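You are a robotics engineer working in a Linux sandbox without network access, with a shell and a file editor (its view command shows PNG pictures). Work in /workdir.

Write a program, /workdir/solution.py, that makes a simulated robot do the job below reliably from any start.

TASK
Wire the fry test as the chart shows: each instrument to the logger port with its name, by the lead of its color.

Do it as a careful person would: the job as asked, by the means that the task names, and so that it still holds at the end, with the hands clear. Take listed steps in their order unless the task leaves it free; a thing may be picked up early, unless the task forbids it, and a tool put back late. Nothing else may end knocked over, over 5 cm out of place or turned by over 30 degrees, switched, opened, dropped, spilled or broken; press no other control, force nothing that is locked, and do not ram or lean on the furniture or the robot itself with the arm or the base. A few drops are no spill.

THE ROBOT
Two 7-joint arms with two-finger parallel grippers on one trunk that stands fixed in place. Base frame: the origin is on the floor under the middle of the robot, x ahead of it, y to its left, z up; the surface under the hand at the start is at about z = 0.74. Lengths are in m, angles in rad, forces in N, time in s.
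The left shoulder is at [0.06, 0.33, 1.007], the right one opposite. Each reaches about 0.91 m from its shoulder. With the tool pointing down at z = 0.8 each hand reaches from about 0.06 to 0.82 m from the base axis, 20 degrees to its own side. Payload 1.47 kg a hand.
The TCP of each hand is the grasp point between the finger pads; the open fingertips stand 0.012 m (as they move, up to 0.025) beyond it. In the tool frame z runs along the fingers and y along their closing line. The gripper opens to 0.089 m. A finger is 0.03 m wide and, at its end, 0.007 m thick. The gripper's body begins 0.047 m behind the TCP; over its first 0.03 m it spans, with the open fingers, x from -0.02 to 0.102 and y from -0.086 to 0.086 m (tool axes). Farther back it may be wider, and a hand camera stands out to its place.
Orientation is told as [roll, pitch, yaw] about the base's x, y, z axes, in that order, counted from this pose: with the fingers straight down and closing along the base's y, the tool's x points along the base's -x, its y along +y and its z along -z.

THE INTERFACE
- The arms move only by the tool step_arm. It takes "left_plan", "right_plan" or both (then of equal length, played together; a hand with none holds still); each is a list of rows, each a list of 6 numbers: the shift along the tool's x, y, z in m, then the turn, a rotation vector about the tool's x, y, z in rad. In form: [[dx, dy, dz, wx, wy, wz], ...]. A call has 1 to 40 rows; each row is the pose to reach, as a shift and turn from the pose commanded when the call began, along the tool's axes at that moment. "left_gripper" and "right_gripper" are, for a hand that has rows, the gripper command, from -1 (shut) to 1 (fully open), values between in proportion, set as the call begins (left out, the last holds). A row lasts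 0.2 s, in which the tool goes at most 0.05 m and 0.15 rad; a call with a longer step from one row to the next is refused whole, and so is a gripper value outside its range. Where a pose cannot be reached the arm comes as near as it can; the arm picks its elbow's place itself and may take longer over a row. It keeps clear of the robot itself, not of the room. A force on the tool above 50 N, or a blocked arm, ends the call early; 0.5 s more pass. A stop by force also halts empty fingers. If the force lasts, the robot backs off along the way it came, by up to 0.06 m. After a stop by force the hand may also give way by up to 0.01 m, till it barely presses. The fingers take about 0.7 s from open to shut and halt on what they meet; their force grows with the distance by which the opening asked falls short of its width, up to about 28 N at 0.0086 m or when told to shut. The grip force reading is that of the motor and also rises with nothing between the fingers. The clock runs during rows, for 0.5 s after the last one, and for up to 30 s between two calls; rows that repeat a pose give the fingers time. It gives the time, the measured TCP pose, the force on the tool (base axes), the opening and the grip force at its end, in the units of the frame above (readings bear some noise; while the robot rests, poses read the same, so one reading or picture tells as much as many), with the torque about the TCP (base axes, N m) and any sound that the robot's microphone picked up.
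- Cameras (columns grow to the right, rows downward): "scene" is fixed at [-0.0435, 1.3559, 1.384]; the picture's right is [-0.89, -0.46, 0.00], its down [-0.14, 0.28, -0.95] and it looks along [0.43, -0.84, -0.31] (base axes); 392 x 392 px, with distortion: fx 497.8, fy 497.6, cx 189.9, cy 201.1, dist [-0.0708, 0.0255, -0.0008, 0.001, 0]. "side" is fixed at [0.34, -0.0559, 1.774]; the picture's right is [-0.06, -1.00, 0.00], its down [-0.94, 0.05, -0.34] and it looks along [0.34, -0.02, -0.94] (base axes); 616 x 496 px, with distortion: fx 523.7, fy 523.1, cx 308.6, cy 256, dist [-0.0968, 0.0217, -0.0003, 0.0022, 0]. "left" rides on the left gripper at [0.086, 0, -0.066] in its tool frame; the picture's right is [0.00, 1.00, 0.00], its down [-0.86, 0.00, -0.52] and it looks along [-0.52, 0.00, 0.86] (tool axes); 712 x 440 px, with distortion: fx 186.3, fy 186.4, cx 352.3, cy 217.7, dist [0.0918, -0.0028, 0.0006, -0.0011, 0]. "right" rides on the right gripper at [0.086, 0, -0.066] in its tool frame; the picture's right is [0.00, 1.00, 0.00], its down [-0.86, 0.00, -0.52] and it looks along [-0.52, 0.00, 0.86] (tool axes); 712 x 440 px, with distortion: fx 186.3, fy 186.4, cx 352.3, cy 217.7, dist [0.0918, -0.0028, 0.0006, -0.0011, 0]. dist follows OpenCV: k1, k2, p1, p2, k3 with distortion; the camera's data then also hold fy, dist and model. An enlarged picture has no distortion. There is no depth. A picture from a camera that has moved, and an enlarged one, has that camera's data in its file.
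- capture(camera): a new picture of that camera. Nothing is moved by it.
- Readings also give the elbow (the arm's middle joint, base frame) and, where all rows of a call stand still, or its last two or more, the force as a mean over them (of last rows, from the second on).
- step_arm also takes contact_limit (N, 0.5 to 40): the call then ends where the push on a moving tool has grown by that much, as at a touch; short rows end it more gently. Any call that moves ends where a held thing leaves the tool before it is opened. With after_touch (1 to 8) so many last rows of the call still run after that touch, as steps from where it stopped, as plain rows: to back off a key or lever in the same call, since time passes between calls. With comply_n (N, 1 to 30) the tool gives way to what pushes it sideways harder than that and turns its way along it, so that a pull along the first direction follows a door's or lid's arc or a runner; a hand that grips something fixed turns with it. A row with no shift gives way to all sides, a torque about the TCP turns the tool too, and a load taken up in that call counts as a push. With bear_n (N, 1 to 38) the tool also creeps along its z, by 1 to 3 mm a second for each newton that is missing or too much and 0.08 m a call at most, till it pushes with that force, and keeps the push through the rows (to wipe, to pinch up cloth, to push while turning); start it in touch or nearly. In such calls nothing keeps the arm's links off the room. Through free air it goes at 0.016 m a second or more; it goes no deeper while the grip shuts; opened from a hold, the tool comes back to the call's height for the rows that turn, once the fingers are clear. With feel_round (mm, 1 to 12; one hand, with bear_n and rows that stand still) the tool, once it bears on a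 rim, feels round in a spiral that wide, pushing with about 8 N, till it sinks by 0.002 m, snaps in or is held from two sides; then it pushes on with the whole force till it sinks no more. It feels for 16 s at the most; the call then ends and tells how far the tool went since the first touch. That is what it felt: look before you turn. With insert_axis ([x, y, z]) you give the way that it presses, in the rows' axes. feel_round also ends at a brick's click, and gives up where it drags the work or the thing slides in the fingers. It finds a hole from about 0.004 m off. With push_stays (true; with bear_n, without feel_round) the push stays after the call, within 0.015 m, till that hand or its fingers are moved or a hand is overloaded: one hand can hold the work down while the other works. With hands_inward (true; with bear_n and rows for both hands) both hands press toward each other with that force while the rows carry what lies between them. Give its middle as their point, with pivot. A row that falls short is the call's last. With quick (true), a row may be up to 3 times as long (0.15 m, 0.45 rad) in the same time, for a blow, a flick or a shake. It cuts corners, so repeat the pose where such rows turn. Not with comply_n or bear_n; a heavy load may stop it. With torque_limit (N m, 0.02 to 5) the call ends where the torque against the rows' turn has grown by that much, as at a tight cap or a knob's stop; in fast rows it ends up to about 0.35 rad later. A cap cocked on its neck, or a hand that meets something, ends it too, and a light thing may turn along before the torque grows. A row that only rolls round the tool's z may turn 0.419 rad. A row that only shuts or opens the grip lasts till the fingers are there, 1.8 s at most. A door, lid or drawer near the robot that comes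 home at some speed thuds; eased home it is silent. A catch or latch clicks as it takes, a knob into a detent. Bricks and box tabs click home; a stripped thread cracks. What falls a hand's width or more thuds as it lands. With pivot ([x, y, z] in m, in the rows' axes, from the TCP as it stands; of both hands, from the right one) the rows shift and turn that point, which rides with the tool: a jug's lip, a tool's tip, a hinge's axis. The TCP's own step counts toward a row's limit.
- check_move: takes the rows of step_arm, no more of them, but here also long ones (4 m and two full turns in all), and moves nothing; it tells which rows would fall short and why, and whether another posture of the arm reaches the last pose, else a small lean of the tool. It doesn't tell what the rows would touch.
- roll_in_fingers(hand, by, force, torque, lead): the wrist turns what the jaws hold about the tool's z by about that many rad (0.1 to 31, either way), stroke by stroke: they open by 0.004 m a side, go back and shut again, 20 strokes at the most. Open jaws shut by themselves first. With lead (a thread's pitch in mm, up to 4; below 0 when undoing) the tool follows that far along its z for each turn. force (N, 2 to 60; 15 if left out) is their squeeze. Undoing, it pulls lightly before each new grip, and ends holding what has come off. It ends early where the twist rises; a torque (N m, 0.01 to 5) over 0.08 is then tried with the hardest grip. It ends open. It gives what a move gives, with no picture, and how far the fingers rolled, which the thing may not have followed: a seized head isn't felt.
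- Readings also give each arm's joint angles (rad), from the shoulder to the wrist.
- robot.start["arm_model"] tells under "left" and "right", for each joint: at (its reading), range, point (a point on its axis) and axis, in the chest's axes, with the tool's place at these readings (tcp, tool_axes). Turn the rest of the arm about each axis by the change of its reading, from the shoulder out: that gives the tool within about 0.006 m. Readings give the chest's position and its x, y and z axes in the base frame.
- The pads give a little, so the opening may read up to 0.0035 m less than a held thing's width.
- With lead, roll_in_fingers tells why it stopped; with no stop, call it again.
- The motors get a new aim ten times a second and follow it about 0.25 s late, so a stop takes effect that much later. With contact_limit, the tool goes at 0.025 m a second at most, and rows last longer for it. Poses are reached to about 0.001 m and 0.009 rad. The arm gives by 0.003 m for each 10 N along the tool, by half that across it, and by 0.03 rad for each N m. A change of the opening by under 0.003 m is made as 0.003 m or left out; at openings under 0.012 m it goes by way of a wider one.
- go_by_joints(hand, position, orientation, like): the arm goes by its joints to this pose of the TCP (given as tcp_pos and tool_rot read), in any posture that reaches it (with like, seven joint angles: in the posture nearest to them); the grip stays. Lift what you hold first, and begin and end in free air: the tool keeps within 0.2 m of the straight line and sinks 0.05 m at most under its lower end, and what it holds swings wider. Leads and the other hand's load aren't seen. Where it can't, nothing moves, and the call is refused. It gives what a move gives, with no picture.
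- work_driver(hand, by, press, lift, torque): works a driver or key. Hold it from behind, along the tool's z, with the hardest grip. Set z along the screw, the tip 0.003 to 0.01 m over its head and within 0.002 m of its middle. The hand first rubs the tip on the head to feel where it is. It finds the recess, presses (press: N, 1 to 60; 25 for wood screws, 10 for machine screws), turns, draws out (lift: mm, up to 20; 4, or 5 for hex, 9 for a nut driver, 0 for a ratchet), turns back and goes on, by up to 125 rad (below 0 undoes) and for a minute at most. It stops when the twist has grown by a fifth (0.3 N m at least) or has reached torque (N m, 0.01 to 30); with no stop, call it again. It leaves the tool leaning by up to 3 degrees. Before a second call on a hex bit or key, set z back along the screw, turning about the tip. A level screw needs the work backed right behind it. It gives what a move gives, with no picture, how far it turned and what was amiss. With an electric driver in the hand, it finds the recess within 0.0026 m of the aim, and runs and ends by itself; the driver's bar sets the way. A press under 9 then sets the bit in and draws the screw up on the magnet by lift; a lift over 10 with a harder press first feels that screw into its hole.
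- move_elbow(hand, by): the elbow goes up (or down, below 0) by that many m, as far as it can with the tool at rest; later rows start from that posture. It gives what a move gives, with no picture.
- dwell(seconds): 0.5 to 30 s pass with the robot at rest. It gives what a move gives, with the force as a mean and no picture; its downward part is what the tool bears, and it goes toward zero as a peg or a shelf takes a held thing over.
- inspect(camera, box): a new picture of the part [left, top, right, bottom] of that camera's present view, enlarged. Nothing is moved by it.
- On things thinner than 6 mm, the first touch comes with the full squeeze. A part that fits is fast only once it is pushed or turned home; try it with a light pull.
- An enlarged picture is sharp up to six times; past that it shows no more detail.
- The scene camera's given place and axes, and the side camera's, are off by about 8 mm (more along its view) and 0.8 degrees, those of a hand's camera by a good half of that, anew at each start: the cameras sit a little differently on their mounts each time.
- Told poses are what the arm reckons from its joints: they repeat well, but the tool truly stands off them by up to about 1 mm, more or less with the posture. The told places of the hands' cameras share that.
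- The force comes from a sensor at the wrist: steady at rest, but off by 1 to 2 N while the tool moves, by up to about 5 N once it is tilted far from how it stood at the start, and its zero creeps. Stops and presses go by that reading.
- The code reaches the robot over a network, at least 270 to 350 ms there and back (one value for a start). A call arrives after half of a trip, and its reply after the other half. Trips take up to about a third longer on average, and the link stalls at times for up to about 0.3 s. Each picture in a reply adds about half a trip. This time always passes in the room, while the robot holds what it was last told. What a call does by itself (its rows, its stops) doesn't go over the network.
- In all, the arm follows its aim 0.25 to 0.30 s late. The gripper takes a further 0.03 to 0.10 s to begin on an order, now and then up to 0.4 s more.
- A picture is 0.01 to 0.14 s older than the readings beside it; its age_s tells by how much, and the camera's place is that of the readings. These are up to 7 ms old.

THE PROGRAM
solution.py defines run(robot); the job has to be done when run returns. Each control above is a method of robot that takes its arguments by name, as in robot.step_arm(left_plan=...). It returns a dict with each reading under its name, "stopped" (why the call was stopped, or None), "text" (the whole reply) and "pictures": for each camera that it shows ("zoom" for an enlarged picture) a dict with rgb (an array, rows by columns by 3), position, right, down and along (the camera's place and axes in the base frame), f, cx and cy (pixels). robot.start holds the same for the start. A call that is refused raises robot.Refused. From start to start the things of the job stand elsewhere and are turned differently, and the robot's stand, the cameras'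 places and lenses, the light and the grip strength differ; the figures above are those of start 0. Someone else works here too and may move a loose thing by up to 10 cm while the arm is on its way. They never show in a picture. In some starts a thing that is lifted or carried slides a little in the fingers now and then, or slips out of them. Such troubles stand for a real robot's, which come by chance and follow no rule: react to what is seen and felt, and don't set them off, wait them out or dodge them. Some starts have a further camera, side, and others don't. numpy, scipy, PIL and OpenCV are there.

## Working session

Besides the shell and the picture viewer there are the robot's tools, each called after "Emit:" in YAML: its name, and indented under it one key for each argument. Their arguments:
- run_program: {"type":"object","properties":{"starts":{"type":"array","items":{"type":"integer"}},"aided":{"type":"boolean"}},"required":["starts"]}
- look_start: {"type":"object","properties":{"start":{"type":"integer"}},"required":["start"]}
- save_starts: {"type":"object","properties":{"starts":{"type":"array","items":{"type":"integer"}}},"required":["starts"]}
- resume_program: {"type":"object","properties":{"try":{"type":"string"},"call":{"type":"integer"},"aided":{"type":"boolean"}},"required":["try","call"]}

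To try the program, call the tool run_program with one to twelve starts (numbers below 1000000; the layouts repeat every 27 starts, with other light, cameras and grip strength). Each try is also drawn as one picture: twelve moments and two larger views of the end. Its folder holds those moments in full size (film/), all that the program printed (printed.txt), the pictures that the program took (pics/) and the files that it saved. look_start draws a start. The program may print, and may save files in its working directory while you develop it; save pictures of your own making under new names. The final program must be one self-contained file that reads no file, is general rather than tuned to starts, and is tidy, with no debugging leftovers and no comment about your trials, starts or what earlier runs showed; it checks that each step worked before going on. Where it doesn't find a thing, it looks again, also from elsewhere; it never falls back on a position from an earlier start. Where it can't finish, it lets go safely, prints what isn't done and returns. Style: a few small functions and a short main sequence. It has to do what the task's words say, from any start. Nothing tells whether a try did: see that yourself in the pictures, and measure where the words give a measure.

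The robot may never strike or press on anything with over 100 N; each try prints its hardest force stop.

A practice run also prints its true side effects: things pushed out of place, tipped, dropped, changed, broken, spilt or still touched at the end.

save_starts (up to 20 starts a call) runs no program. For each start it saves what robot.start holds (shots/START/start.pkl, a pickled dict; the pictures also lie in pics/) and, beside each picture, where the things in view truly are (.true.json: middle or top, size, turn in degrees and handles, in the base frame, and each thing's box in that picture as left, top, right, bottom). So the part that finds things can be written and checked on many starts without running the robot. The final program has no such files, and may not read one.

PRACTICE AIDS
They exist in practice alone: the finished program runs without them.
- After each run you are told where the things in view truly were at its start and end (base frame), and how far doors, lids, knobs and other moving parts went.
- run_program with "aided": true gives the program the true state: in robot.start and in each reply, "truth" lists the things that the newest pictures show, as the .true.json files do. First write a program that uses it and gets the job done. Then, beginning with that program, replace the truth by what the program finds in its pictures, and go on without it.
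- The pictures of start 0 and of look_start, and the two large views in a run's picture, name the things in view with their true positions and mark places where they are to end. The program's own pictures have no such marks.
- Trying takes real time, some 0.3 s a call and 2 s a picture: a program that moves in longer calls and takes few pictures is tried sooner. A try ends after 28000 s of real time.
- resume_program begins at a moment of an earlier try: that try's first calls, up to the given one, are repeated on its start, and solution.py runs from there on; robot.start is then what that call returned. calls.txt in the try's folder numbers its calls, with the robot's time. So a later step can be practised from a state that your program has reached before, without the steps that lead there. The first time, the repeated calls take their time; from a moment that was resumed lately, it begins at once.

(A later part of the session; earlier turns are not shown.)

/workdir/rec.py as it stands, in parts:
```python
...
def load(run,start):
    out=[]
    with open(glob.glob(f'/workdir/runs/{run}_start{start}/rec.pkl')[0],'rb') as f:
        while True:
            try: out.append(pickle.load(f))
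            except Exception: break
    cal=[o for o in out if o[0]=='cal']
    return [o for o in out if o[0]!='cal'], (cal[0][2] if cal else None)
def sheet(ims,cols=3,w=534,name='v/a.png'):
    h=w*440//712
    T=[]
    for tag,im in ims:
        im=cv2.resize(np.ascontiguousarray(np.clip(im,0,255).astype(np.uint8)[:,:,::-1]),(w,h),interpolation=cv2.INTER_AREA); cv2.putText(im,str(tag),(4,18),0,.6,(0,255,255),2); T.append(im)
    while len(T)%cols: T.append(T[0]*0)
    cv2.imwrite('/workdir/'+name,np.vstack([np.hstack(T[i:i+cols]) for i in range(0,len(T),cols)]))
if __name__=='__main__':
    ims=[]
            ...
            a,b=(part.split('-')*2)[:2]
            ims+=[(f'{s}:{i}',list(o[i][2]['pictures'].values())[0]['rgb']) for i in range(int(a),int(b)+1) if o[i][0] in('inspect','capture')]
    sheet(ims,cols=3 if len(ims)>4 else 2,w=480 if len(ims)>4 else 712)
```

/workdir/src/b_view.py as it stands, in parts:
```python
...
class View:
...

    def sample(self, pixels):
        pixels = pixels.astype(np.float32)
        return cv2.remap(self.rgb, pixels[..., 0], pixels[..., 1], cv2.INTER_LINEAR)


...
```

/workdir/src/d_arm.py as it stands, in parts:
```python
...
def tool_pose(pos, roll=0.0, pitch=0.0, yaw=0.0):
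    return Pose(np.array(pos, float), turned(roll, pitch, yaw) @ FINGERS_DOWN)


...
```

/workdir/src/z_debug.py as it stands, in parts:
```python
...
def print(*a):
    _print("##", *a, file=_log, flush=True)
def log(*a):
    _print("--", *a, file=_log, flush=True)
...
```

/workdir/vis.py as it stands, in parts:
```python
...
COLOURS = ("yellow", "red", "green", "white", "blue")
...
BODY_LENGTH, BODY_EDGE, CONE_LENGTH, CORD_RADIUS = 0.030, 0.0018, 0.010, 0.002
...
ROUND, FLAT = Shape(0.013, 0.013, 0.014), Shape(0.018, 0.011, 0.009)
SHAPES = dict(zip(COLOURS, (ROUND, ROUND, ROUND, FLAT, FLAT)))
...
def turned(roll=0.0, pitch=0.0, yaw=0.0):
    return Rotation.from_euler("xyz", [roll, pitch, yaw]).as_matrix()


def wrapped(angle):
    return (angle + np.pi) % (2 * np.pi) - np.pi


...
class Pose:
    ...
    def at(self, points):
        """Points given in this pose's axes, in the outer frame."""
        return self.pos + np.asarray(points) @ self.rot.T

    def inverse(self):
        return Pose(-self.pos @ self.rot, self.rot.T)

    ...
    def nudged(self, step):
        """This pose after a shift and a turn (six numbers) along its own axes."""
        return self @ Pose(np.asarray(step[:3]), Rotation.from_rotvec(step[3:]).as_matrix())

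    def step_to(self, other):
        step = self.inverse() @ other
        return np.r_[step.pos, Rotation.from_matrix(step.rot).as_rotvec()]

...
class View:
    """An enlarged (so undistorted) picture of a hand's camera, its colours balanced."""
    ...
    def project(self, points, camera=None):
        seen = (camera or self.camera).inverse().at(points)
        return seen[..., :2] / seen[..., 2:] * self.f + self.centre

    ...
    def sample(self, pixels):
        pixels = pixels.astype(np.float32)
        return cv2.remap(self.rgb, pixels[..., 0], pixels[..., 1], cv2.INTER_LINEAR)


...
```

View /workdir/v/a.png

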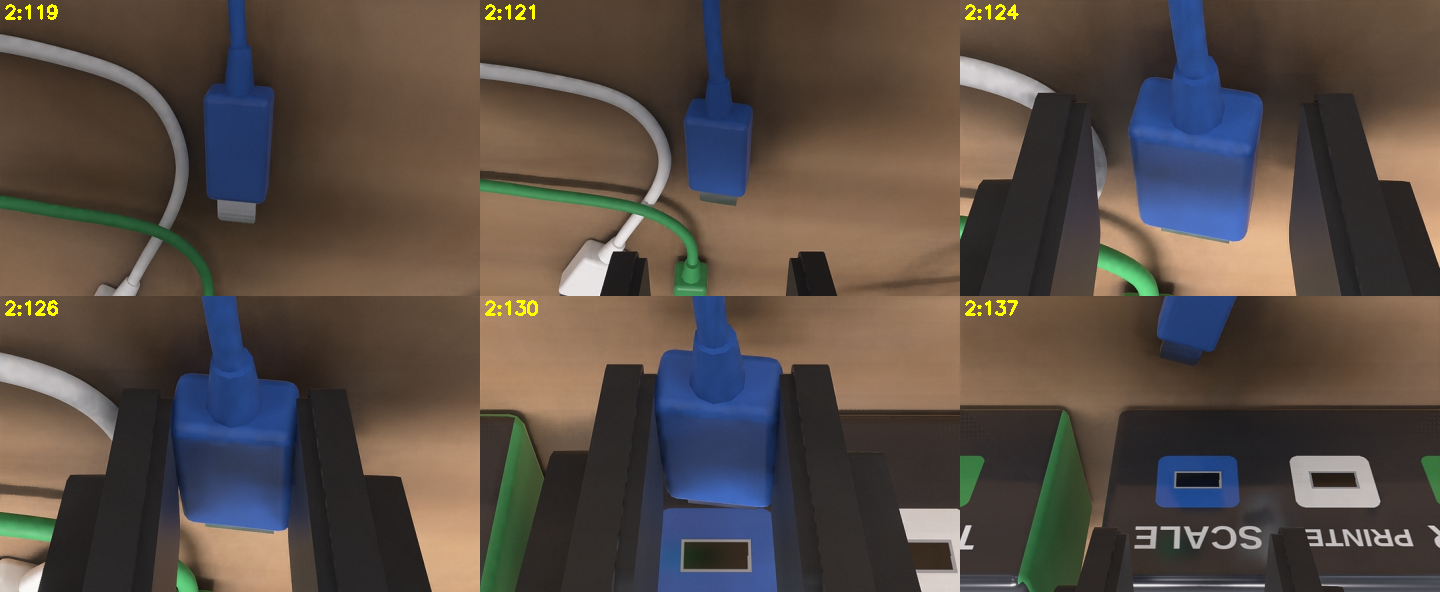

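```bash
cd /workdir; cat src/a_*.py src/b_*.py src/c_*.py src/d_*.py > vis.py; cat > mos.py <<'EOF'
from vis import *
from rec import load
import sys
class A: pass
def arms_of(cal):
    arms={}
    for i,n in enumerate(('left','right')):
        a=A(); a.mount_error=cal[2][i]; a.balance=cal[3][i]; arms[n]=a
    return arms
def surveys(o):
    i=0; out=[]
    while i<len(o)-3:
        if all(o[i+k][0]=='inspect' for k in range(4)) and o[i][1]['camera']!=o[i+3][1]['camera']: out.append(i); i+=4
        else: i+=1
    return out
def mosaic(views,res=.0015,yr=(.52,-.52),xr=(.76,.44)):
    xs=np.arange(xr[0],xr[1],-res); ys=np.arange(yr[0],yr[1],-res)
    P=np.stack([*np.meshgrid(xs,ys,indexing='ij'),np.full((len(xs),len(ys)),.746)],-1)
    out=np.zeros(P.shape,np.float32); best=np.full(P.shape[:2],9.)
    for v in views:
        px=v.project(P); h,w=v.rgb.shape[:2]
        d=np.linalg.norm(P-v.camera.pos,axis=-1)
        ok=(px[...,0]>1)&(px[...,0]<w-2)&(px[...,1]>1)&(px[...,1]<h-2)&(d<best)
        out[ok]=v.sample(px)[ok]; best[ok]=d[ok]
    return out
if __name__=='__main__':
    o,cal=load(sys.argv[1],sys.argv[2]); arms=arms_of(cal)
    idx=surveys(o)
    if len(sys.argv)>3: idx=[idx[int(k)] for k in sys.argv[3:]]
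    T=[]
    for i in idx:
        m=np.clip(mosaic([View(o[i+k][2]['pictures']['zoom'],arms[o[i+k][1]['camera']]) for k in range(4)]),0,255).astype(np.uint8)[:,:,::-1].copy()
        cv2.putText(m,str(i),(4,18),0,.6,(0,255,255),2); T.append(m)
    if len(T)%2: T.append(T[0]*0)
    cv2.imwrite('v/a.png',np.vstack([np.hstack(T[i:i+2]) for i in range(0,len(T),2)]))
EOF
python3 mos.py 008 0 0 1 2 3 4 8 9 10 11 12; cp v/a.png v/b.png;  python3 mos.py 008 7 0 1 2 3 4 5 6 7 8 9
```

```text
(no output)
```

View /workdir/v/b.png

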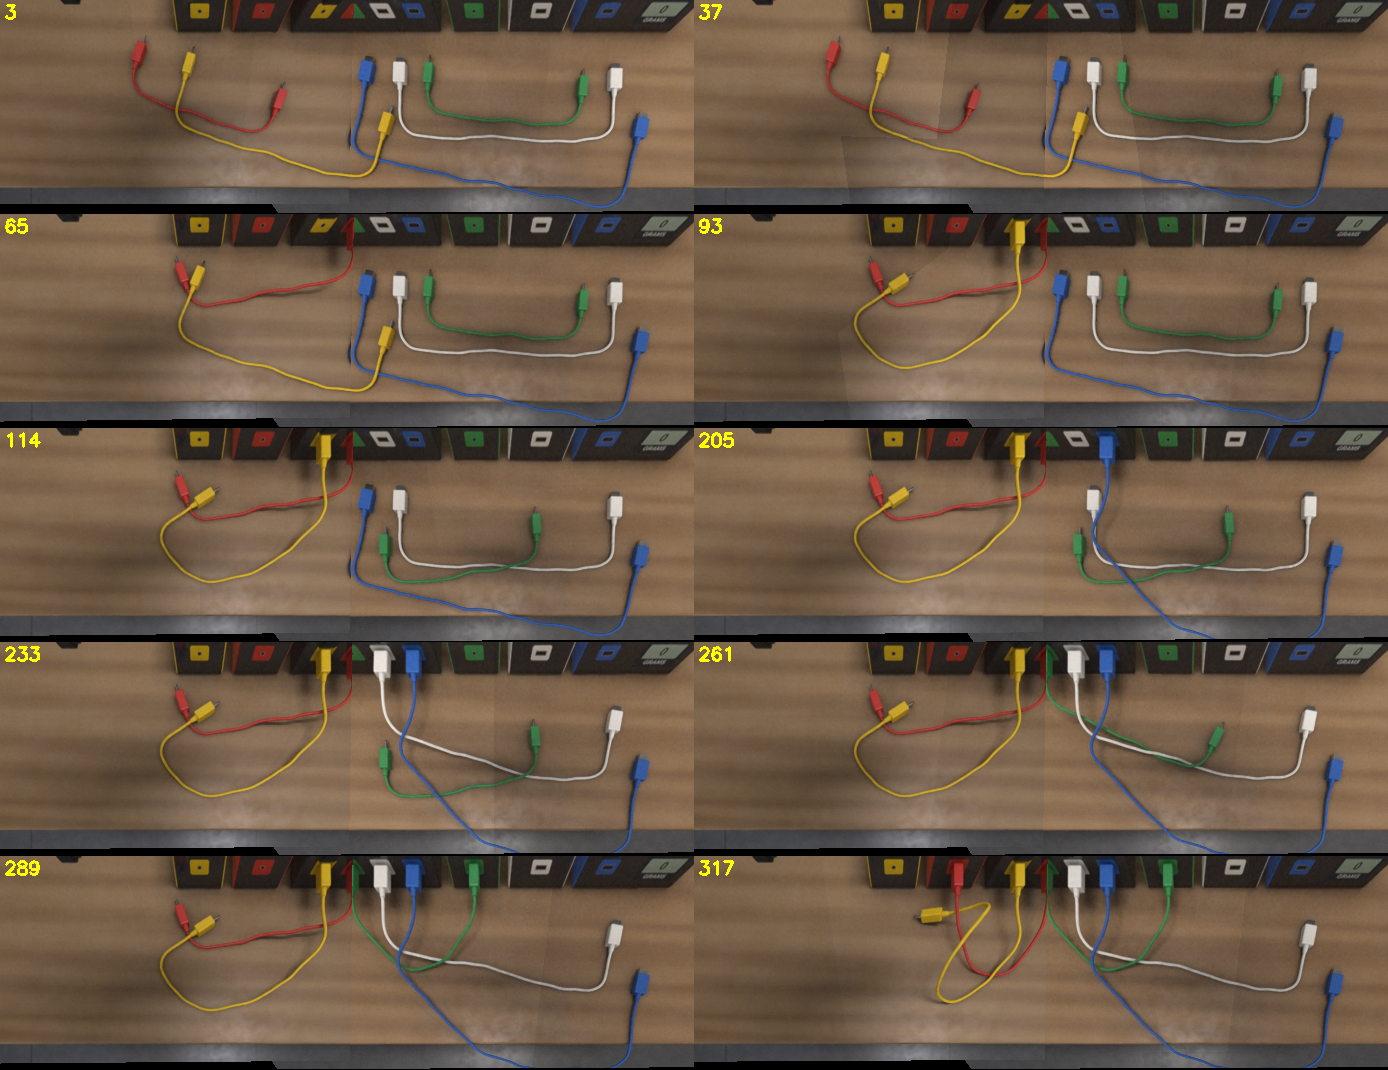

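View /workdir/v/a.png

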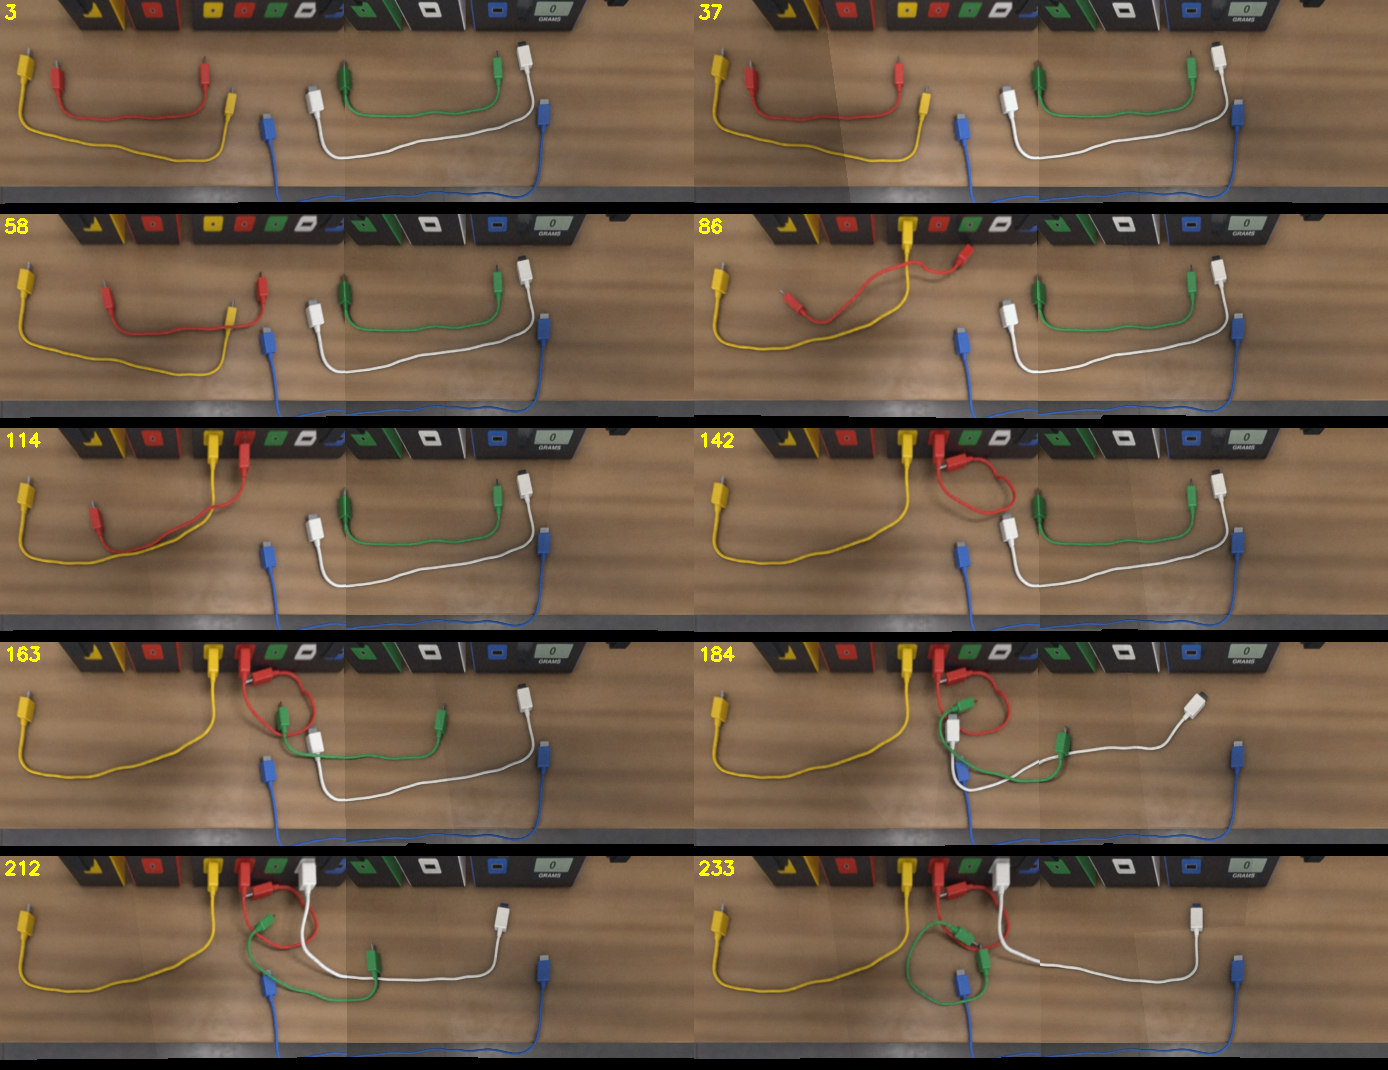

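```bash
cd /workdir; cat > picks.py <<'EOF'
import re
def picks(run,s):
    """list of (colour, kind, arm, [inspect call numbers])"""
    out=[]; cur=None
    for l in open(f'/workdir/runs/{run}_start{s}/log.txt'):
        if l.startswith('-- DO'):
            w=l.split(); cur=[w[2],'park' if 'park' in l else 'plug',w[-1],[]]; out.append(cur)
        elif l.startswith('-- loose'): cur=None
        elif cur and ' inspect ' in l and '2.41 times' not in l and '2.4' not in l.split('{')[1][:5]: cur[3].append(int(l.split()[0]))
    return out
EOF
python3 - <<'EOF'
from picks import *; from rec import *
ims=[]
for s in (1,3,4,5):
    o,cal=load('008',s)
    p=[p for p in picks('008',s) if p[0]=='white' and len(p[3])>=6][0]
    ims+=[(f'{s}:{i}',o[i][2]['pictures']['zoom']['rgb']*cal[3][p[2]=='right']) for i in [p[3][k] for k in (0,2,3,4)]]
sheet(ims,cols=4,w=380)
EOF
```

```text
(no output)
```

View /workdir/v/a.png

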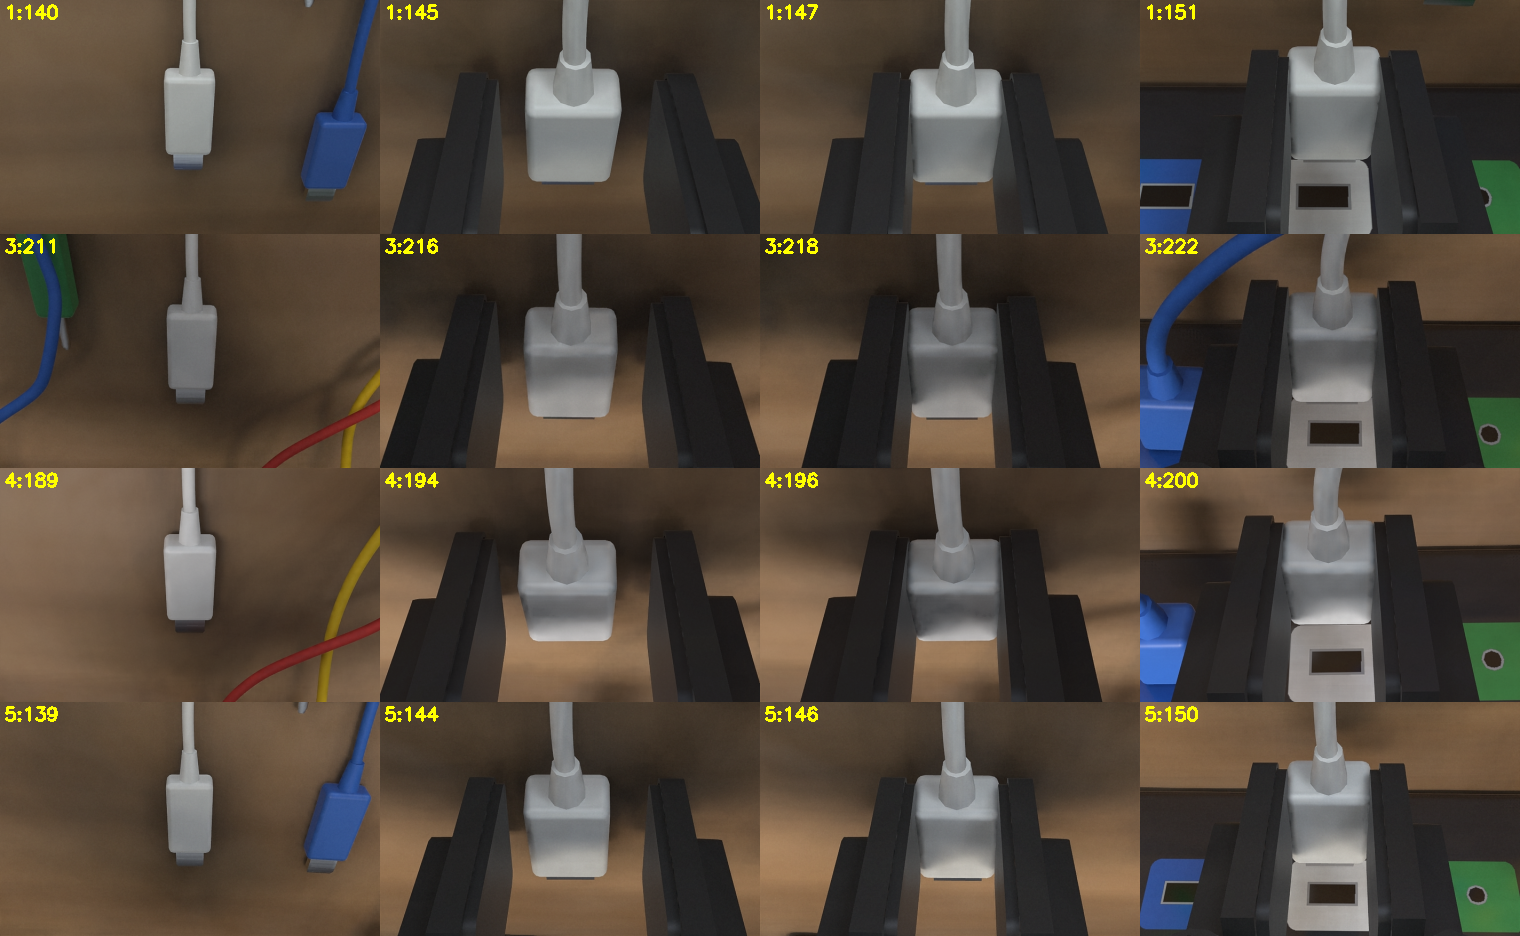

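```bash
cd /workdir; cat > src/e_plugs.py <<'EOF'
# ------------------------------------------------------------------ plugs

# Mixes of red, green and blue in which a lead is bright, and the table and the fingers are dark.
CONTRAST = dict(zip(COLOURS, np.float32([[0.1, 0.9, -1.2], [1.0, -1.1, 0], [-0.7, 1.1, -0.3],
                                         [-0.3, 0, 1.0], [-0.6, 0, 1.0]])))
CELL = 0.002


@dataclass
class Plug:
    colour: str
    pose: Pose              # at the middle of the body's front face
    match: float = 0.0      # the share of its outline that the pictures bear out

    @property
    def middle(self):
        return self.pose.at([-BODY_LENGTH / 2, 0, 0])


def body_points(shape):
    """Points on the surface of a plug's body, a box with rounded edges."""
    ways = np.array([way for way in product((-1.0, 0.0, 1.0), repeat=3) if any(way)])
    half = np.array([BODY_LENGTH, shape.width, shape.height]) / 2
    corners = np.array(list(product((-1, 1), repeat=3))) * (half - BODY_EDGE) - [half[0], 0, 0]
    return (corners[:, None] + BODY_EDGE * ways / np.linalg.norm(ways, axis=1)[:, None]).reshape(-1, 3)


def outline(view, plug, count=60):
    """Points of the body that make its outline in the view, and the outward normals there."""
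    points = body_points(SHAPES[plug.colour])
    pixels = view.project(plug.pose.at(points))
    ring = cv2.convexHull(pixels.astype(np.float32), returnPoints=False).ravel()
    ring = np.r_[ring, ring[0]]
    sides = np.diff(pixels[ring], axis=0)
    ends = np.r_[0, np.cumsum(np.linalg.norm(sides, axis=1))]
    places = (np.arange(count) + 0.5) / count * ends[-1]
    sides = sides[np.searchsorted(ends, places) - 1]
    normals = np.c_[sides[:, 1], -sides[:, 0]] / np.linalg.norm(sides, axis=1)[:, None]
    points = np.array([np.interp(places, ends, column) for column in points[ring].T]).T
    cord = view.project(plug.pose.at(np.outer(np.linspace(-0.030, -0.050, 12), [1, 0, 0])))
    from_cord = np.linalg.norm(view.project(plug.pose.at(points))[:, None] - cord, axis=2).min(axis=1)
    bare = from_cord > 0.0045 * view.scale(plug.middle)
    return points[bare], normals[bare]


def find_edges(view, plug, reach):
    """For points of the outline: the pixel within reach (m) where the plug's colour ends, and how clearly."""
    points, normals = outline(view, plug)
    pixels, scale = view.project(plug.pose.at(points)), view.scale(plug.middle)
    half = max(reach * scale, 2.0) + 1
    offsets = np.arange(-half, half + 0.25, 0.5)
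    lines = pixels[:, None] + normals[:, None] * offsets[:, None]
    along = normals[:, None, ::-1] * [-1, 1] * 0.0003 * scale
    profile = sum(view.sample(lines + k * along) for k in (-1, 0, 1)) @ CONTRAST[plug.colour] / 3
    drop = -ndimage.gaussian_filter1d(profile, 2.0, axis=1, order=1, mode="nearest")
    peak = np.argmax(drop * np.exp(-0.5 * (offsets / half) ** 2), axis=1)
    near = np.clip(drop, 1e-6, None) ** 2 * (abs(offsets - offsets[peak, None]) <= 1.5)
    found = pixels + normals * (near @ offsets / near.sum(axis=1).clip(1e-20))[:, None]
    level = np.median(view.sample(pixels[None] - normals * 0.002 * scale) @ CONTRAST[plug.colour])
    clearness = np.clip(drop[np.arange(len(peak)), peak] / (0.04 * max(level, 20)), 0, 1)
    return points, normals / scale, found, clearness * view.shows(pixels)


def fit_plug(views, guess, spread, reach=0.004):
    """Move a plug's model till its outline lies on the pictures' edges.

    `spread` tells how far, as a shift and a turn about the middle, it is likely to be from the guess.
    """
    to_middle = np.array([BODY_LENGTH / 2, 0, 0, 0, 0, 0])
    step, plug = np.zeros(6), guess

    def posed(step):
        return guess.pose.nudged(step - to_middle).nudged(to_middle)

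    def misses(step):
        pose = posed(step)
        return np.concatenate([np.sum((view.project(pose.at(points)) - found) * normals, axis=1)
                               for view, (points, normals, found, _) in zip(views, edges)])

    def misfit(step):
        miss = misses(step) / np.maximum(reach / 4, 0.0002)
        return np.r_[weights * miss / np.sqrt(1 + miss ** 2), step / spread]

    for reach in reach * np.array([1, 0.7, 0.5, 0.3, 0.2, 0.15]):
        edges = [find_edges(view, plug, reach) for view in views]
        weights = np.concatenate([clearness for *_, clearness in edges])
        step = least_squares(misfit, step, x_scale=spread, max_nfev=12).x
        plug = Plug(guess.colour, posed(step))
    plug.match = float(np.mean((weights > 0.5) & (abs(misses(step)) < 0.0005)))
    return plug


EOF
python3 - <<'EOF'
import re
s=open('/workdir/src/b_view.py').read()
s=s.replace('''    def sample(self, pixels):''','''    def scale(self, point):
        """Pixels to the metre at that point."""
        return self.f / self.camera.inverse().at(point)[2]

    def shows(self, pixels):
        return np.all((pixels > 2) & (pixels < np.array(self.rgb.shape[1::-1]) - 3), axis=-1)

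    def sample(self, pixels):''').replace("cv2.INTER_LINEAR)","cv2.INTER_LINEAR, borderMode=cv2.BORDER_REPLICATE)")
open('/workdir/src/b_view.py','w').write(s)
EOF
cat > mkvis.sh <<'EOF'
cd /workdir; cat src/[a-e]_*.py > vis.py
EOF
sh mkvis.sh; cat > t_fit.py <<'EOF'
from vis import *
from picks import *; from rec import *; from mos import arms_of
import time
np.set_printoptions(precision=1,suppress=True,linewidth=200)
def true_plugs(truth):
    out = []
    for t in truth:
        if t["name"].endswith("plug"):
            c = t["name"].split()[0]; yaw = wrapped(np.radians(t["yaw"] + 90))
            pose = Pose(np.array(t["centre"]), turned(yaw=yaw)).nudged([0.013 if SHAPES[c] is ROUND else 0.0155, 0, 0, 0, 0, 0])
            p=Plug(c, pose); p.tilt=t['tilt']; out.append(p)
    return out
def draw(view,plug,col=(255,0,255)):
    im=np.clip(view.rgb,0,255).astype(np.uint8).copy()
    pts,n,found,w=find_edges(view,plug,.0006)
    for p,k in zip(view.project(plug.pose.at(pts)),w): cv2.circle(im,tuple(int(x) for x in p.round()),2,col if k>.5 else (0,255,255),-1)
    return im
def tool_at(o,i,h):
    while h+'_tcp_pos' not in o[i][2]: i-=1
    return tool_pose(o[i][2][h+'_tcp_pos'],*o[i][2][h+'_tool_rot']),o[i][2][h+'_finger_gap']
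def fmt(s): return np.r_[s[:3]*1e3,np.degrees(s[3:])]
if __name__=='__main__':
  rng=np.random.default_rng(0); ims=[]
  for s in sys.argv[1].split(','):
    o,cal=load('008',s); arms=arms_of(cal)
    for c,kind,h,idx in picks('008',s):
        if len(idx)<6: continue
        V=[View(o[i][2]['pictures']['zoom'],arms[h]) for i in idx]
        tool,gap=tool_at(o,idx[3],h)
        if gap<.01: continue
        t=min((p for p in true_plugs(o[idx[1]][2]['truth']) if p.colour==c),key=lambda p:np.linalg.norm(p.pose.pos-tool.pos))
        g=Pose(t.pose.pos+rng.normal(0,.0015,3),turned(yaw=t.pose.yaw+rng.normal(0,.08))); g.pos[2]=np.median(cal[1][:,2])-.0363+SHAPES[c].height/2
        t0=time.time()
        f=fit_plug(V[:2],Plug(c,g),np.array([.01,.01,.002,.12,.08,.5]))
        f3=fit_plug(V[3:4],f,np.array([.004,.004,.003,.1,.1,.1]),.003)
        held=tool.inverse()@f.pose; held.pos[1]=0
        tool4,_=tool_at(o,idx[4],h)
        f4=fit_plug(V[4:5],Plug(c,tool4@held),np.array([.004,.004,.003,.1,.1,.1]),.003)
        print(s,idx[0],c[0],fmt(t.pose.step_to(f.pose)),t.tilt,round(f.match,2),'| closed',fmt(f.pose.step_to(f3.pose)),round(f3.match,2),'| pre',fmt((tool.inverse()@f3.pose).step_to(tool4.inverse()@f4.pose)),round(f4.match,2))
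        ims+=[(f'{s}:{idx[0]}',draw(V[0],f)),('',draw(V[1],f)),('',draw(V[3],f3)),('',draw(V[4],f4))]
  pickle.dump(ims,open('/tmp/ims.pkl','wb')); print(time.time()-t0)
EOF
python3 t_fit.py 0,1,2,3
```

```text
0 43 r [ 0.3  1.4  0.5 -0.6  0.6  0.3] 90 1.0 | closed [ 0.9  0.   0.3  0.8 -1.2 -0.9] 0.85 | pre [ 0.5 -1.6 -0.7  0.6  0.6 -4.2] 0.85
0 71 y [ 0.2  1.5  0.  -2.   0.5  0.2] 89 0.99 | closed [ 1.9  0.6 -0.6  2.8 -0.3 -0.3] 0.87 | pre [ 0.9  0.4 -0.1  0.8 -0.6  0.7] 0.9
0 120 b [-0.5  1.5  0.7  1.3  0.8  0.6] 90 1.0 | closed [ 0.1 -1.3  0.6 -1.7 -0.6 -1.6] 0.85 | pre [ 0.9  0.5 -0.6  0.3 -0.1  0.3] 0.85
0 211 w [ 0.   1.4  0.8  0.1  0.9 -0.1] 90 1.0 | closed [ 1.6 -0.7 -0.2 -0.4 -1.6 -0.6] 0.79 | pre [ 0.  -0.5 -0.1  0.1  0.2 -0. ] 0.79
0 239 g [-0.2  2.1  1.  -0.2 -1.  -0.3] 90 0.99 | closed [ 2.6 -1.2 -0.8  0.6 -0.6 -0.6] 0.89 | pre [ 0.8  0.  -0.5 -0.2 -0.2  0.2] 0.91
0 267 g [-0.6  0.9 -0.3 -0.1 -1.5  0.4] 88 0.96 | closed [ 2.8  0.8 -1.1  1.2  1.8 -0.5] 0.94 | pre [-0.4  0.   0.7 -0.9  1.  -0.3] 0.94
0 295 r [-0.4  1.7  0.7  1.2  1.4  0.5] 90 1.0 | closed [ 0.6  0.2  0.3 -0.1 -0.7 -5.2] 0.83 | pre [ 0.6  2.1 -0.5  0.1 -1.   4.4] 0.85
1 64 y [ 1.7  0.2  0.6 -0.2 -3.7 -0.2] 90 0.97 | closed [ 2.2  0.2 -0.9 -0.4  1.8 -1.2] 0.96 | pre [ 2.5  1.  -1.   1.3 -1.5  1.3] 0.87
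1 91 r [ 1.   0.2  0.8  0.  -3.9 -0.2] 90 0.97 | closed [ 2.4  0.2 -1.4  0.   1.9 -1.1] 1.0 | pre [-0.3 -0.2  0.2  0.4  0.2  0.2] 0.96
1 140 w [ 0.6  0.3  0.7 -0.2  0.2 -0.1] 90 0.94 | closed [ 0.3  0.7  0.2 -0.3 -1.1 -0.7] 0.89 | pre [ 0.4 -0.9  0.1 -1.3 -0.2 -2.1] 0.94
1 168 b [ 0.5 -0.1  0.6  0.1  0.4  0. ] 90 0.99 | closed [ 0.8 -0.2  0.2 -0.6 -1.2 -0.9] 0.92 | pre [ 1.1  0.1 -0.8  0.  -0.5  0. ] 0.89
1 196 g [ 0.9  0.4  0.5  0.   0.9 -0.1] 90 1.0 | closed [ 2.4  0.1 -0.5 -0.1 -3.2 -1.2] 1.0 | pre [ 0.2  0.3 -0.1 -0.1 -0.3  0. ] 0.87
1 224 r [ 1.4 -0.2  0.3 -0.1 -1.3 -0.4] 90 1.0 | closed [ 2.   0.6 -0.4 -0.1 -0.3 -1.1] 1.0 | pre [ 0.3  0.6 -0.   0.5 -0.4  0.2] 0.87
1 251 g [ 1.3  0.4  1.   0.3 -1.5  0.1] 90 1.0 | closed [ 4.3 -0.1 -1.7  1.3 -1.5  1.1] 0.85 | pre [-3.4 -0.9  1.6 -0.7  2.8 -1.6] 0.7
1 279 y [ 0.6 -0.3  0.3  1.2  1.4 -0.2] 90 1.0 | closed [ 2.9  0.9 -0.5 -1.1 -3.3 -0.6] 1.0 | pre [-0.8 -0.4  0.5  0.7  0.5 -0. ] 0.85
1 307 w [0.6 0.6 1.  0.2 0.7 0. ] 90 0.94 | closed [ 0.  -0.3  0.2 -0.4 -0.8 -0. ] 0.69 | pre [ 0.4 -0.6 -0.3  0.1  0.1 -0.2] 0.8
1 335 b [ 0.7  0.6  0.9 -0.2  1.4 -0.1] 90 0.97 | closed [ 1.1 -0.8 -0.2  0.3 -1.9 -0.6] 0.81 | pre [ 0.5  0.3 -0.1 -0.5 -0.2  0.5] 0.77
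2 43 r [-0.4  0.3  0.4 -0.2  1.   0.5] 90 1.0 | closed [ 1.3 -0.4  0.1 -0.3 -1.9 -3. ] 1.0 | pre [ 1.6  0.7 -0.8  0.7 -0.7  1.8] 0.91
2 70 y [ 0.7  0.9  0.4  0.1 -3.7 -0.3] 90 0.98 | closed [ 1.   0.9 -0.1  0.7  2.8 -0.9] 0.96 | pre [ 3.8  0.3 -1.3 -1.  -2.4  1.1] 0.92
2 119 b [ 0.   0.2 -0.1 11.8  0.9  0.5] 90 1.0 | closed [ 2.3  0.2 -1.1 -4.5 -2.   1.6] 0.91 | pre [-0.3 -0.   0.1 -0.1 -0.1 -0.1] 0.87
2 147 b [-0.5 -0.2 -0.7  0.5  1.8  0.6] 88 1.0 | closed [ 0.7 -0.6  0.3 -0.4 -1.  -0.7] 0.81 | pre [0.5 0.6 0.3 0.2 0.  0.2] 0.83
2 174 w [-0.3 -0.2 -0.  -0.1  0.5 -0.3] 91 1.0 | closed [ 0.6 -0.7  0.1  0.4 -1.4 -0.1] 0.83 | pre [-0.3  0.9  0.1 -0.1  0.3  0.2] 0.76
2 202 g [-0.9  0.4  1.  -0.4  1.7 -0.2] 90 1.0 | closed [-0.4 -1.1  0.3  0.2 -0.6 -2.3] 0.96 | pre [ 5.9  1.2 -1.8  0.8 -3.7  2.7] 0.92
2 230 g [-0.6 -0.7 -0.3 -0.7  4.4 -0.5] 87 1.0 | closed [ 1.6 -0.3 -0.3  2.  -2.6  0.2] 0.87 | pre [ 0.3  0.4 -0.1  0.   0.3  0. ] 0.88
2 258 r [-0.8  0.7  0.6  0.8  1.8  0.2] 90 1.0 | closed [ 1.8 -0.9 -0.4 -0.4 -2.5 -2.8] 0.94 | pre [ 1.6  1.4 -0.7  0.3 -1.6  1.9] 0.85
2 286 y [ 0.4  0.7  0.4  0.  -3.1 -0.5] 90 0.98 | closed [ 3.2 -0.5 -1.2 -0.2  0.7 -0.6] 0.85 | pre [ 0.3 -0.  -0.1 -0.8  0.2 -0.3] 0.85
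2 314 w [-0.6  0.   0.7 -0.   0.8 -0.3] 90 1.0 | closed [ 0.2 -0.3  0.3  0.1 -0.7  0.4] 0.72 | pre [ 0.1  0.2 -0.1  0.1  0.1  0. ] 0.8
2 342 b [-0.4 -0.   0.4  0.4  1.   0.3] 90 1.0 | closed [-0.  -0.9  0.6 -0.2 -0.9 -0.3] 0.78 | pre [ 0.4  0.3 -0.1 -0.1 -0.3 -0.4] 0.81
3 64 y [-0.1 -1.1  0.5 -0.   0.7 -0.3] 90 1.0 | closed [ 3.6  0.6 -0.8  0.5 -3.5  0.4] 0.83 | pre [ 0.2  0.2 -0.2  0.   0.5 -0.2] 0.83
3 92 r [-0.4 -0.6  0.5 -0.   0.4  0.5] 90 1.0 | closed [ 0.8 -1.3  0.4  0.4 -1.4 -0.3] 0.83 | pre [ 0.6 -0.  -0.4  0.3 -0.3  0.1] 0.81
3 141 b [-0.4 -0.7  1.1  0.   1.  -0.5] 90 1.0 | closed [ 0.7  0.8 -0.1 -0.3 -1.3  0.2] 0.77 | pre [ 0.6  0.1 -0.3  0.2 -0.1  0.4] 0.81
3 211 w [-0.4 -1.2  0.9 -0.1  0.7 -0.5] 90 0.94 | closed [-3.7 -0.1  1.9 -0.8  1.1 -1. ] 0.77 | pre [ 0.3  0.1 -0.1  0.2  0.4  0.3] 0.77
3 239 g [-1.  -0.1  1.   0.1  1.5  0.3] 90 0.89 | closed [ 0.2 -0.5  0.2  0.9 -1.3 -7.1] 0.64 | pre [ 1.1 -0.8 -2.2  4.4  2.   8.5] 0.58
3 266 g [-0.6 -1.  -0.1 -0.9  2.3 -0. ] 89 1.0 | closed [ 3.   0.2 -0.5  3.  -4.1 -0. ] 0.79 | pre [ 0.6  0.5 -0.6 -1.6 -0.6  0.2] 0.88
3 294 r [ 0.3 -0.9  0.7  1.  -0.1  0.5] 90 1.0 | closed [ 2.7 -0.5 -0.8  0.  -1.7 -0.6] 0.81 | pre [ 0.1 -0.1 -0.   0.5 -0.1 -0. ] 0.87
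3 322 y [ 0.3 -0.   1.   0.2 -4.   0.2] 90 0.97 | closed [ 5.  -0.1 -2.5 -0.4 -0.2 -0.4] 0.88 | pre [-4.8  0.2  2.3  1.7  3.4  0.5] 0.85
3 350 w [-0.1 -1.   0.8  0.3  0.5  0.2] 90 1.0 | closed [ 0.4  1.5  0.1  1.7 -0.6  6.1] 0.75 | pre [-1.5 -2.7  0.3 -2.1  0.1 -6.6] 0.78
3 378 b [ 0.7 -1.1  0.5  0.1  0.9  0.1] 90 1.0 | closed [-0.5 -2.1  1.6  2.4 -2.6  3.9] 0.85 | pre [-0.7 -2.5 -0.3 -3.4 -0.4 -6. ] 0.75
0.2530100345611572
```

```bash
cd /workdir; python3 - <<'EOF'
import pickle; from rec import *
ims=pickle.load(open('/tmp/ims.pkl','rb'))
sel=[]
for k,(t,_) in enumerate(ims):
    if t in('0:43','2:202','3:322','3:350'): sel+=[(t,ims[k][1]),ims[k+2],ims[k+3]]
sheet([(t,im[:,106:606]) for t,im in sel],cols=3,w=480)
T=[np.ascontiguousarray(im[:330,156:556,::-1]) for t,im in sel]
cv2.imwrite('v/a.png',np.vstack([np.hstack(T[i::3]) for i in range(3)]))
EOF
```

```text
(no output)
```

View /workdir/v/a.png

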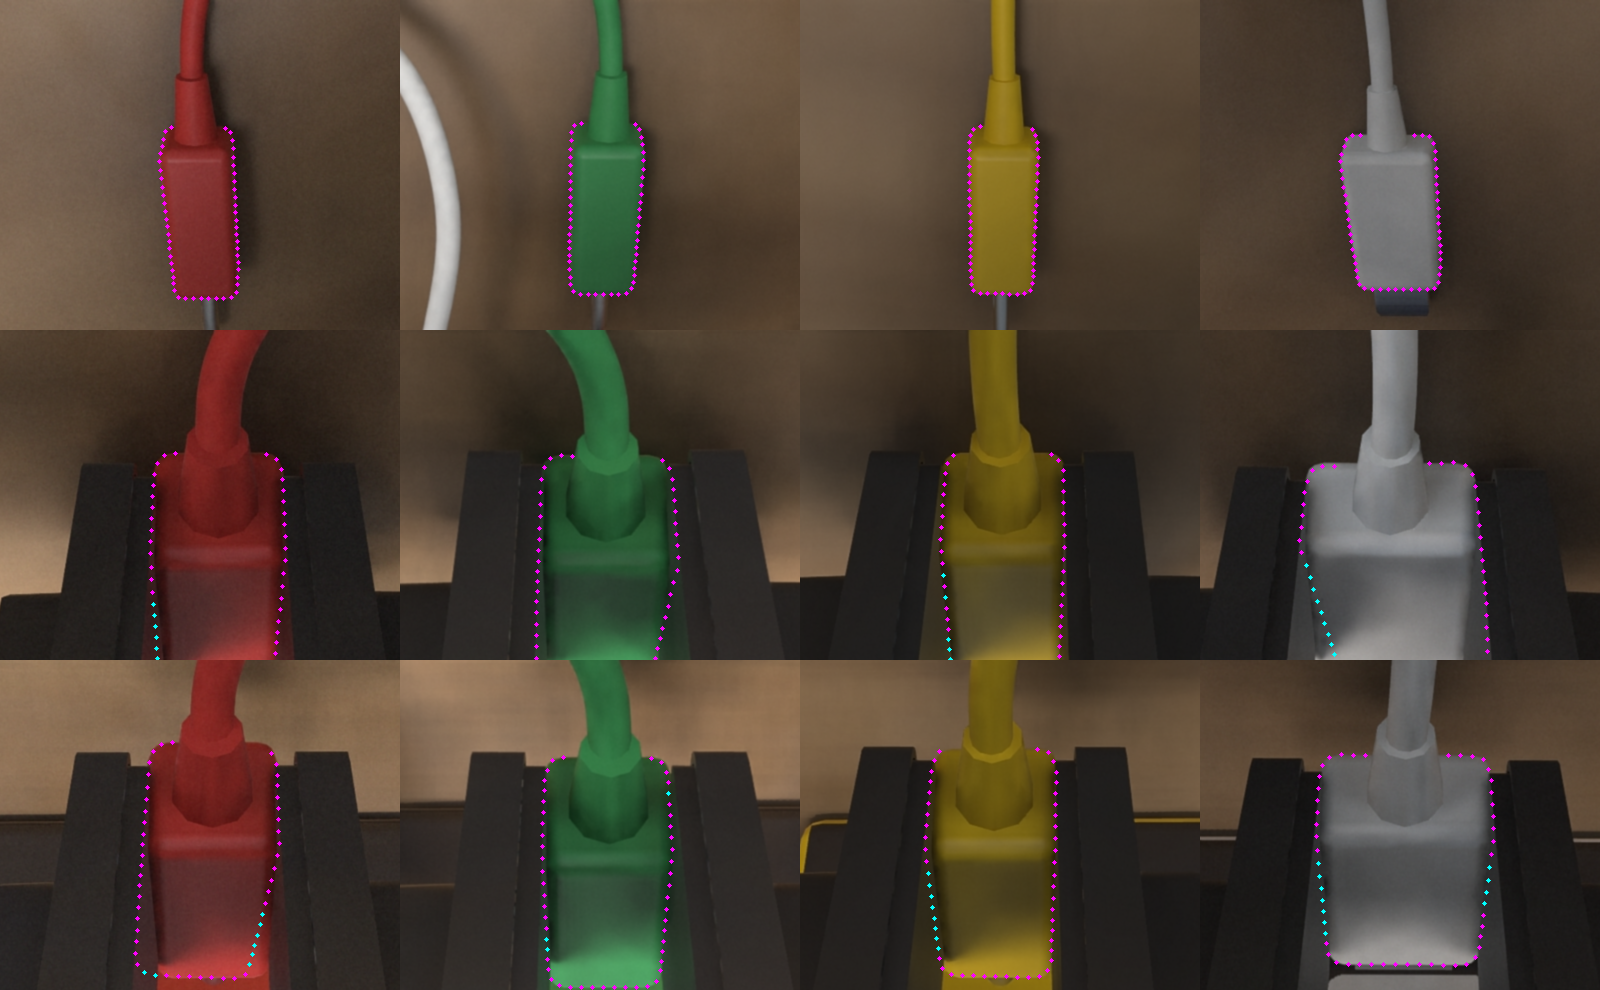

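```bash
cd /workdir; cat > t_dim.py <<'EOF'
from t_fit import *
import vis
from collections import defaultdict
R=defaultdict(list)
for s in '0123457':
    o,cal=load('008',s); arms=arms_of(cal)
    for c,kind,h,idx in picks('008',s):
        if len(idx)<4: continue
        V=[View(o[i][2]['pictures']['zoom'],arms[h]) for i in idx[:3]]
        tool,gap=tool_at(o,idx[3],h)
        if gap<.01: continue
        t=min((p for p in true_plugs(o[idx[1]][2]['truth']) if p.colour==c),key=lambda p:np.linalg.norm(p.pose.pos-tool.pos))
        if t.tilt!=90 or t.pose.pos[2]>.7465: continue
        f=fit_plug(V,t,np.array([.01,.01,.01,.02,.0005,.5]))
        row=[]
        for v in V:
            pts,n,found,w=find_edges(v,f,.001)
            d=-np.sum((v.project(f.pose.at(pts))-found)*n,axis=1)*1e3; nn=n/np.linalg.norm(n,axis=1)[:,None]
            row+=[np.median(d[nn[:,1]>.95]),np.median(d[nn[:,1]<-.9]),np.median(d[abs(nn[:,0])>.95])]
        R[c].append(row+[ (f.pose.pos[2]-(np.median(cal[1][:,2])-.0363)-SHAPES[c].height/2)*1e3])
np.set_printoptions(precision=2)
print('front rear side x3 views (outward mm), z')
for c in R: print(c,len(R[c]),np.nanmedian(R[c],axis=0),'\n      sd',np.nanstd(R[c],axis=0))
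EOF
python3 t_dim.py 2>&1 | grep -v Warn
```

```text
  return _methods._mean(a, axis=axis, dtype=dtype,
  ret = ret.dtype.type(ret / rcount)
front rear side x3 views (outward mm), z
red 18 [-0.05 -0.03 -0.06 -0.04 -0.19 -0.07  0.07 -0.14 -0.03  0.33] 
      sd [0.23 0.24 0.06 0.13 0.1  0.03 0.12 0.1  0.03 0.27]
green 17 [-0.04 -0.01 -0.02 -0.05 -0.17 -0.04  0.05 -0.14 -0.05  0.35] 
      sd [0.05 0.06 0.03 0.16 0.16 0.04 0.09 0.11 0.04 0.22]
blue 9 [-0.21 -0.01 -0.02 -0.12 -0.04 -0.04  0.05 -0.05 -0.04  0.4 ] 
      sd [0.2  0.05 0.04 0.09 0.11 0.05 0.3  0.12 0.03 0.21]
white 11 [-0.06  0.01  0.01 -0.15 -0.03 -0.02  0.06  0.   -0.03  0.53] 
      sd [0.33 0.06 0.03 0.08 0.18 0.06 0.03 0.05 0.03 0.16]
yellow 10 [-0.07 -0.03 -0.08 -0.05 -0.18 -0.09  0.06 -0.17 -0.06  0.32] 
      sd [0.03 0.04 0.06 0.1  0.12 0.01 0.15 0.13 0.04 0.21]
```

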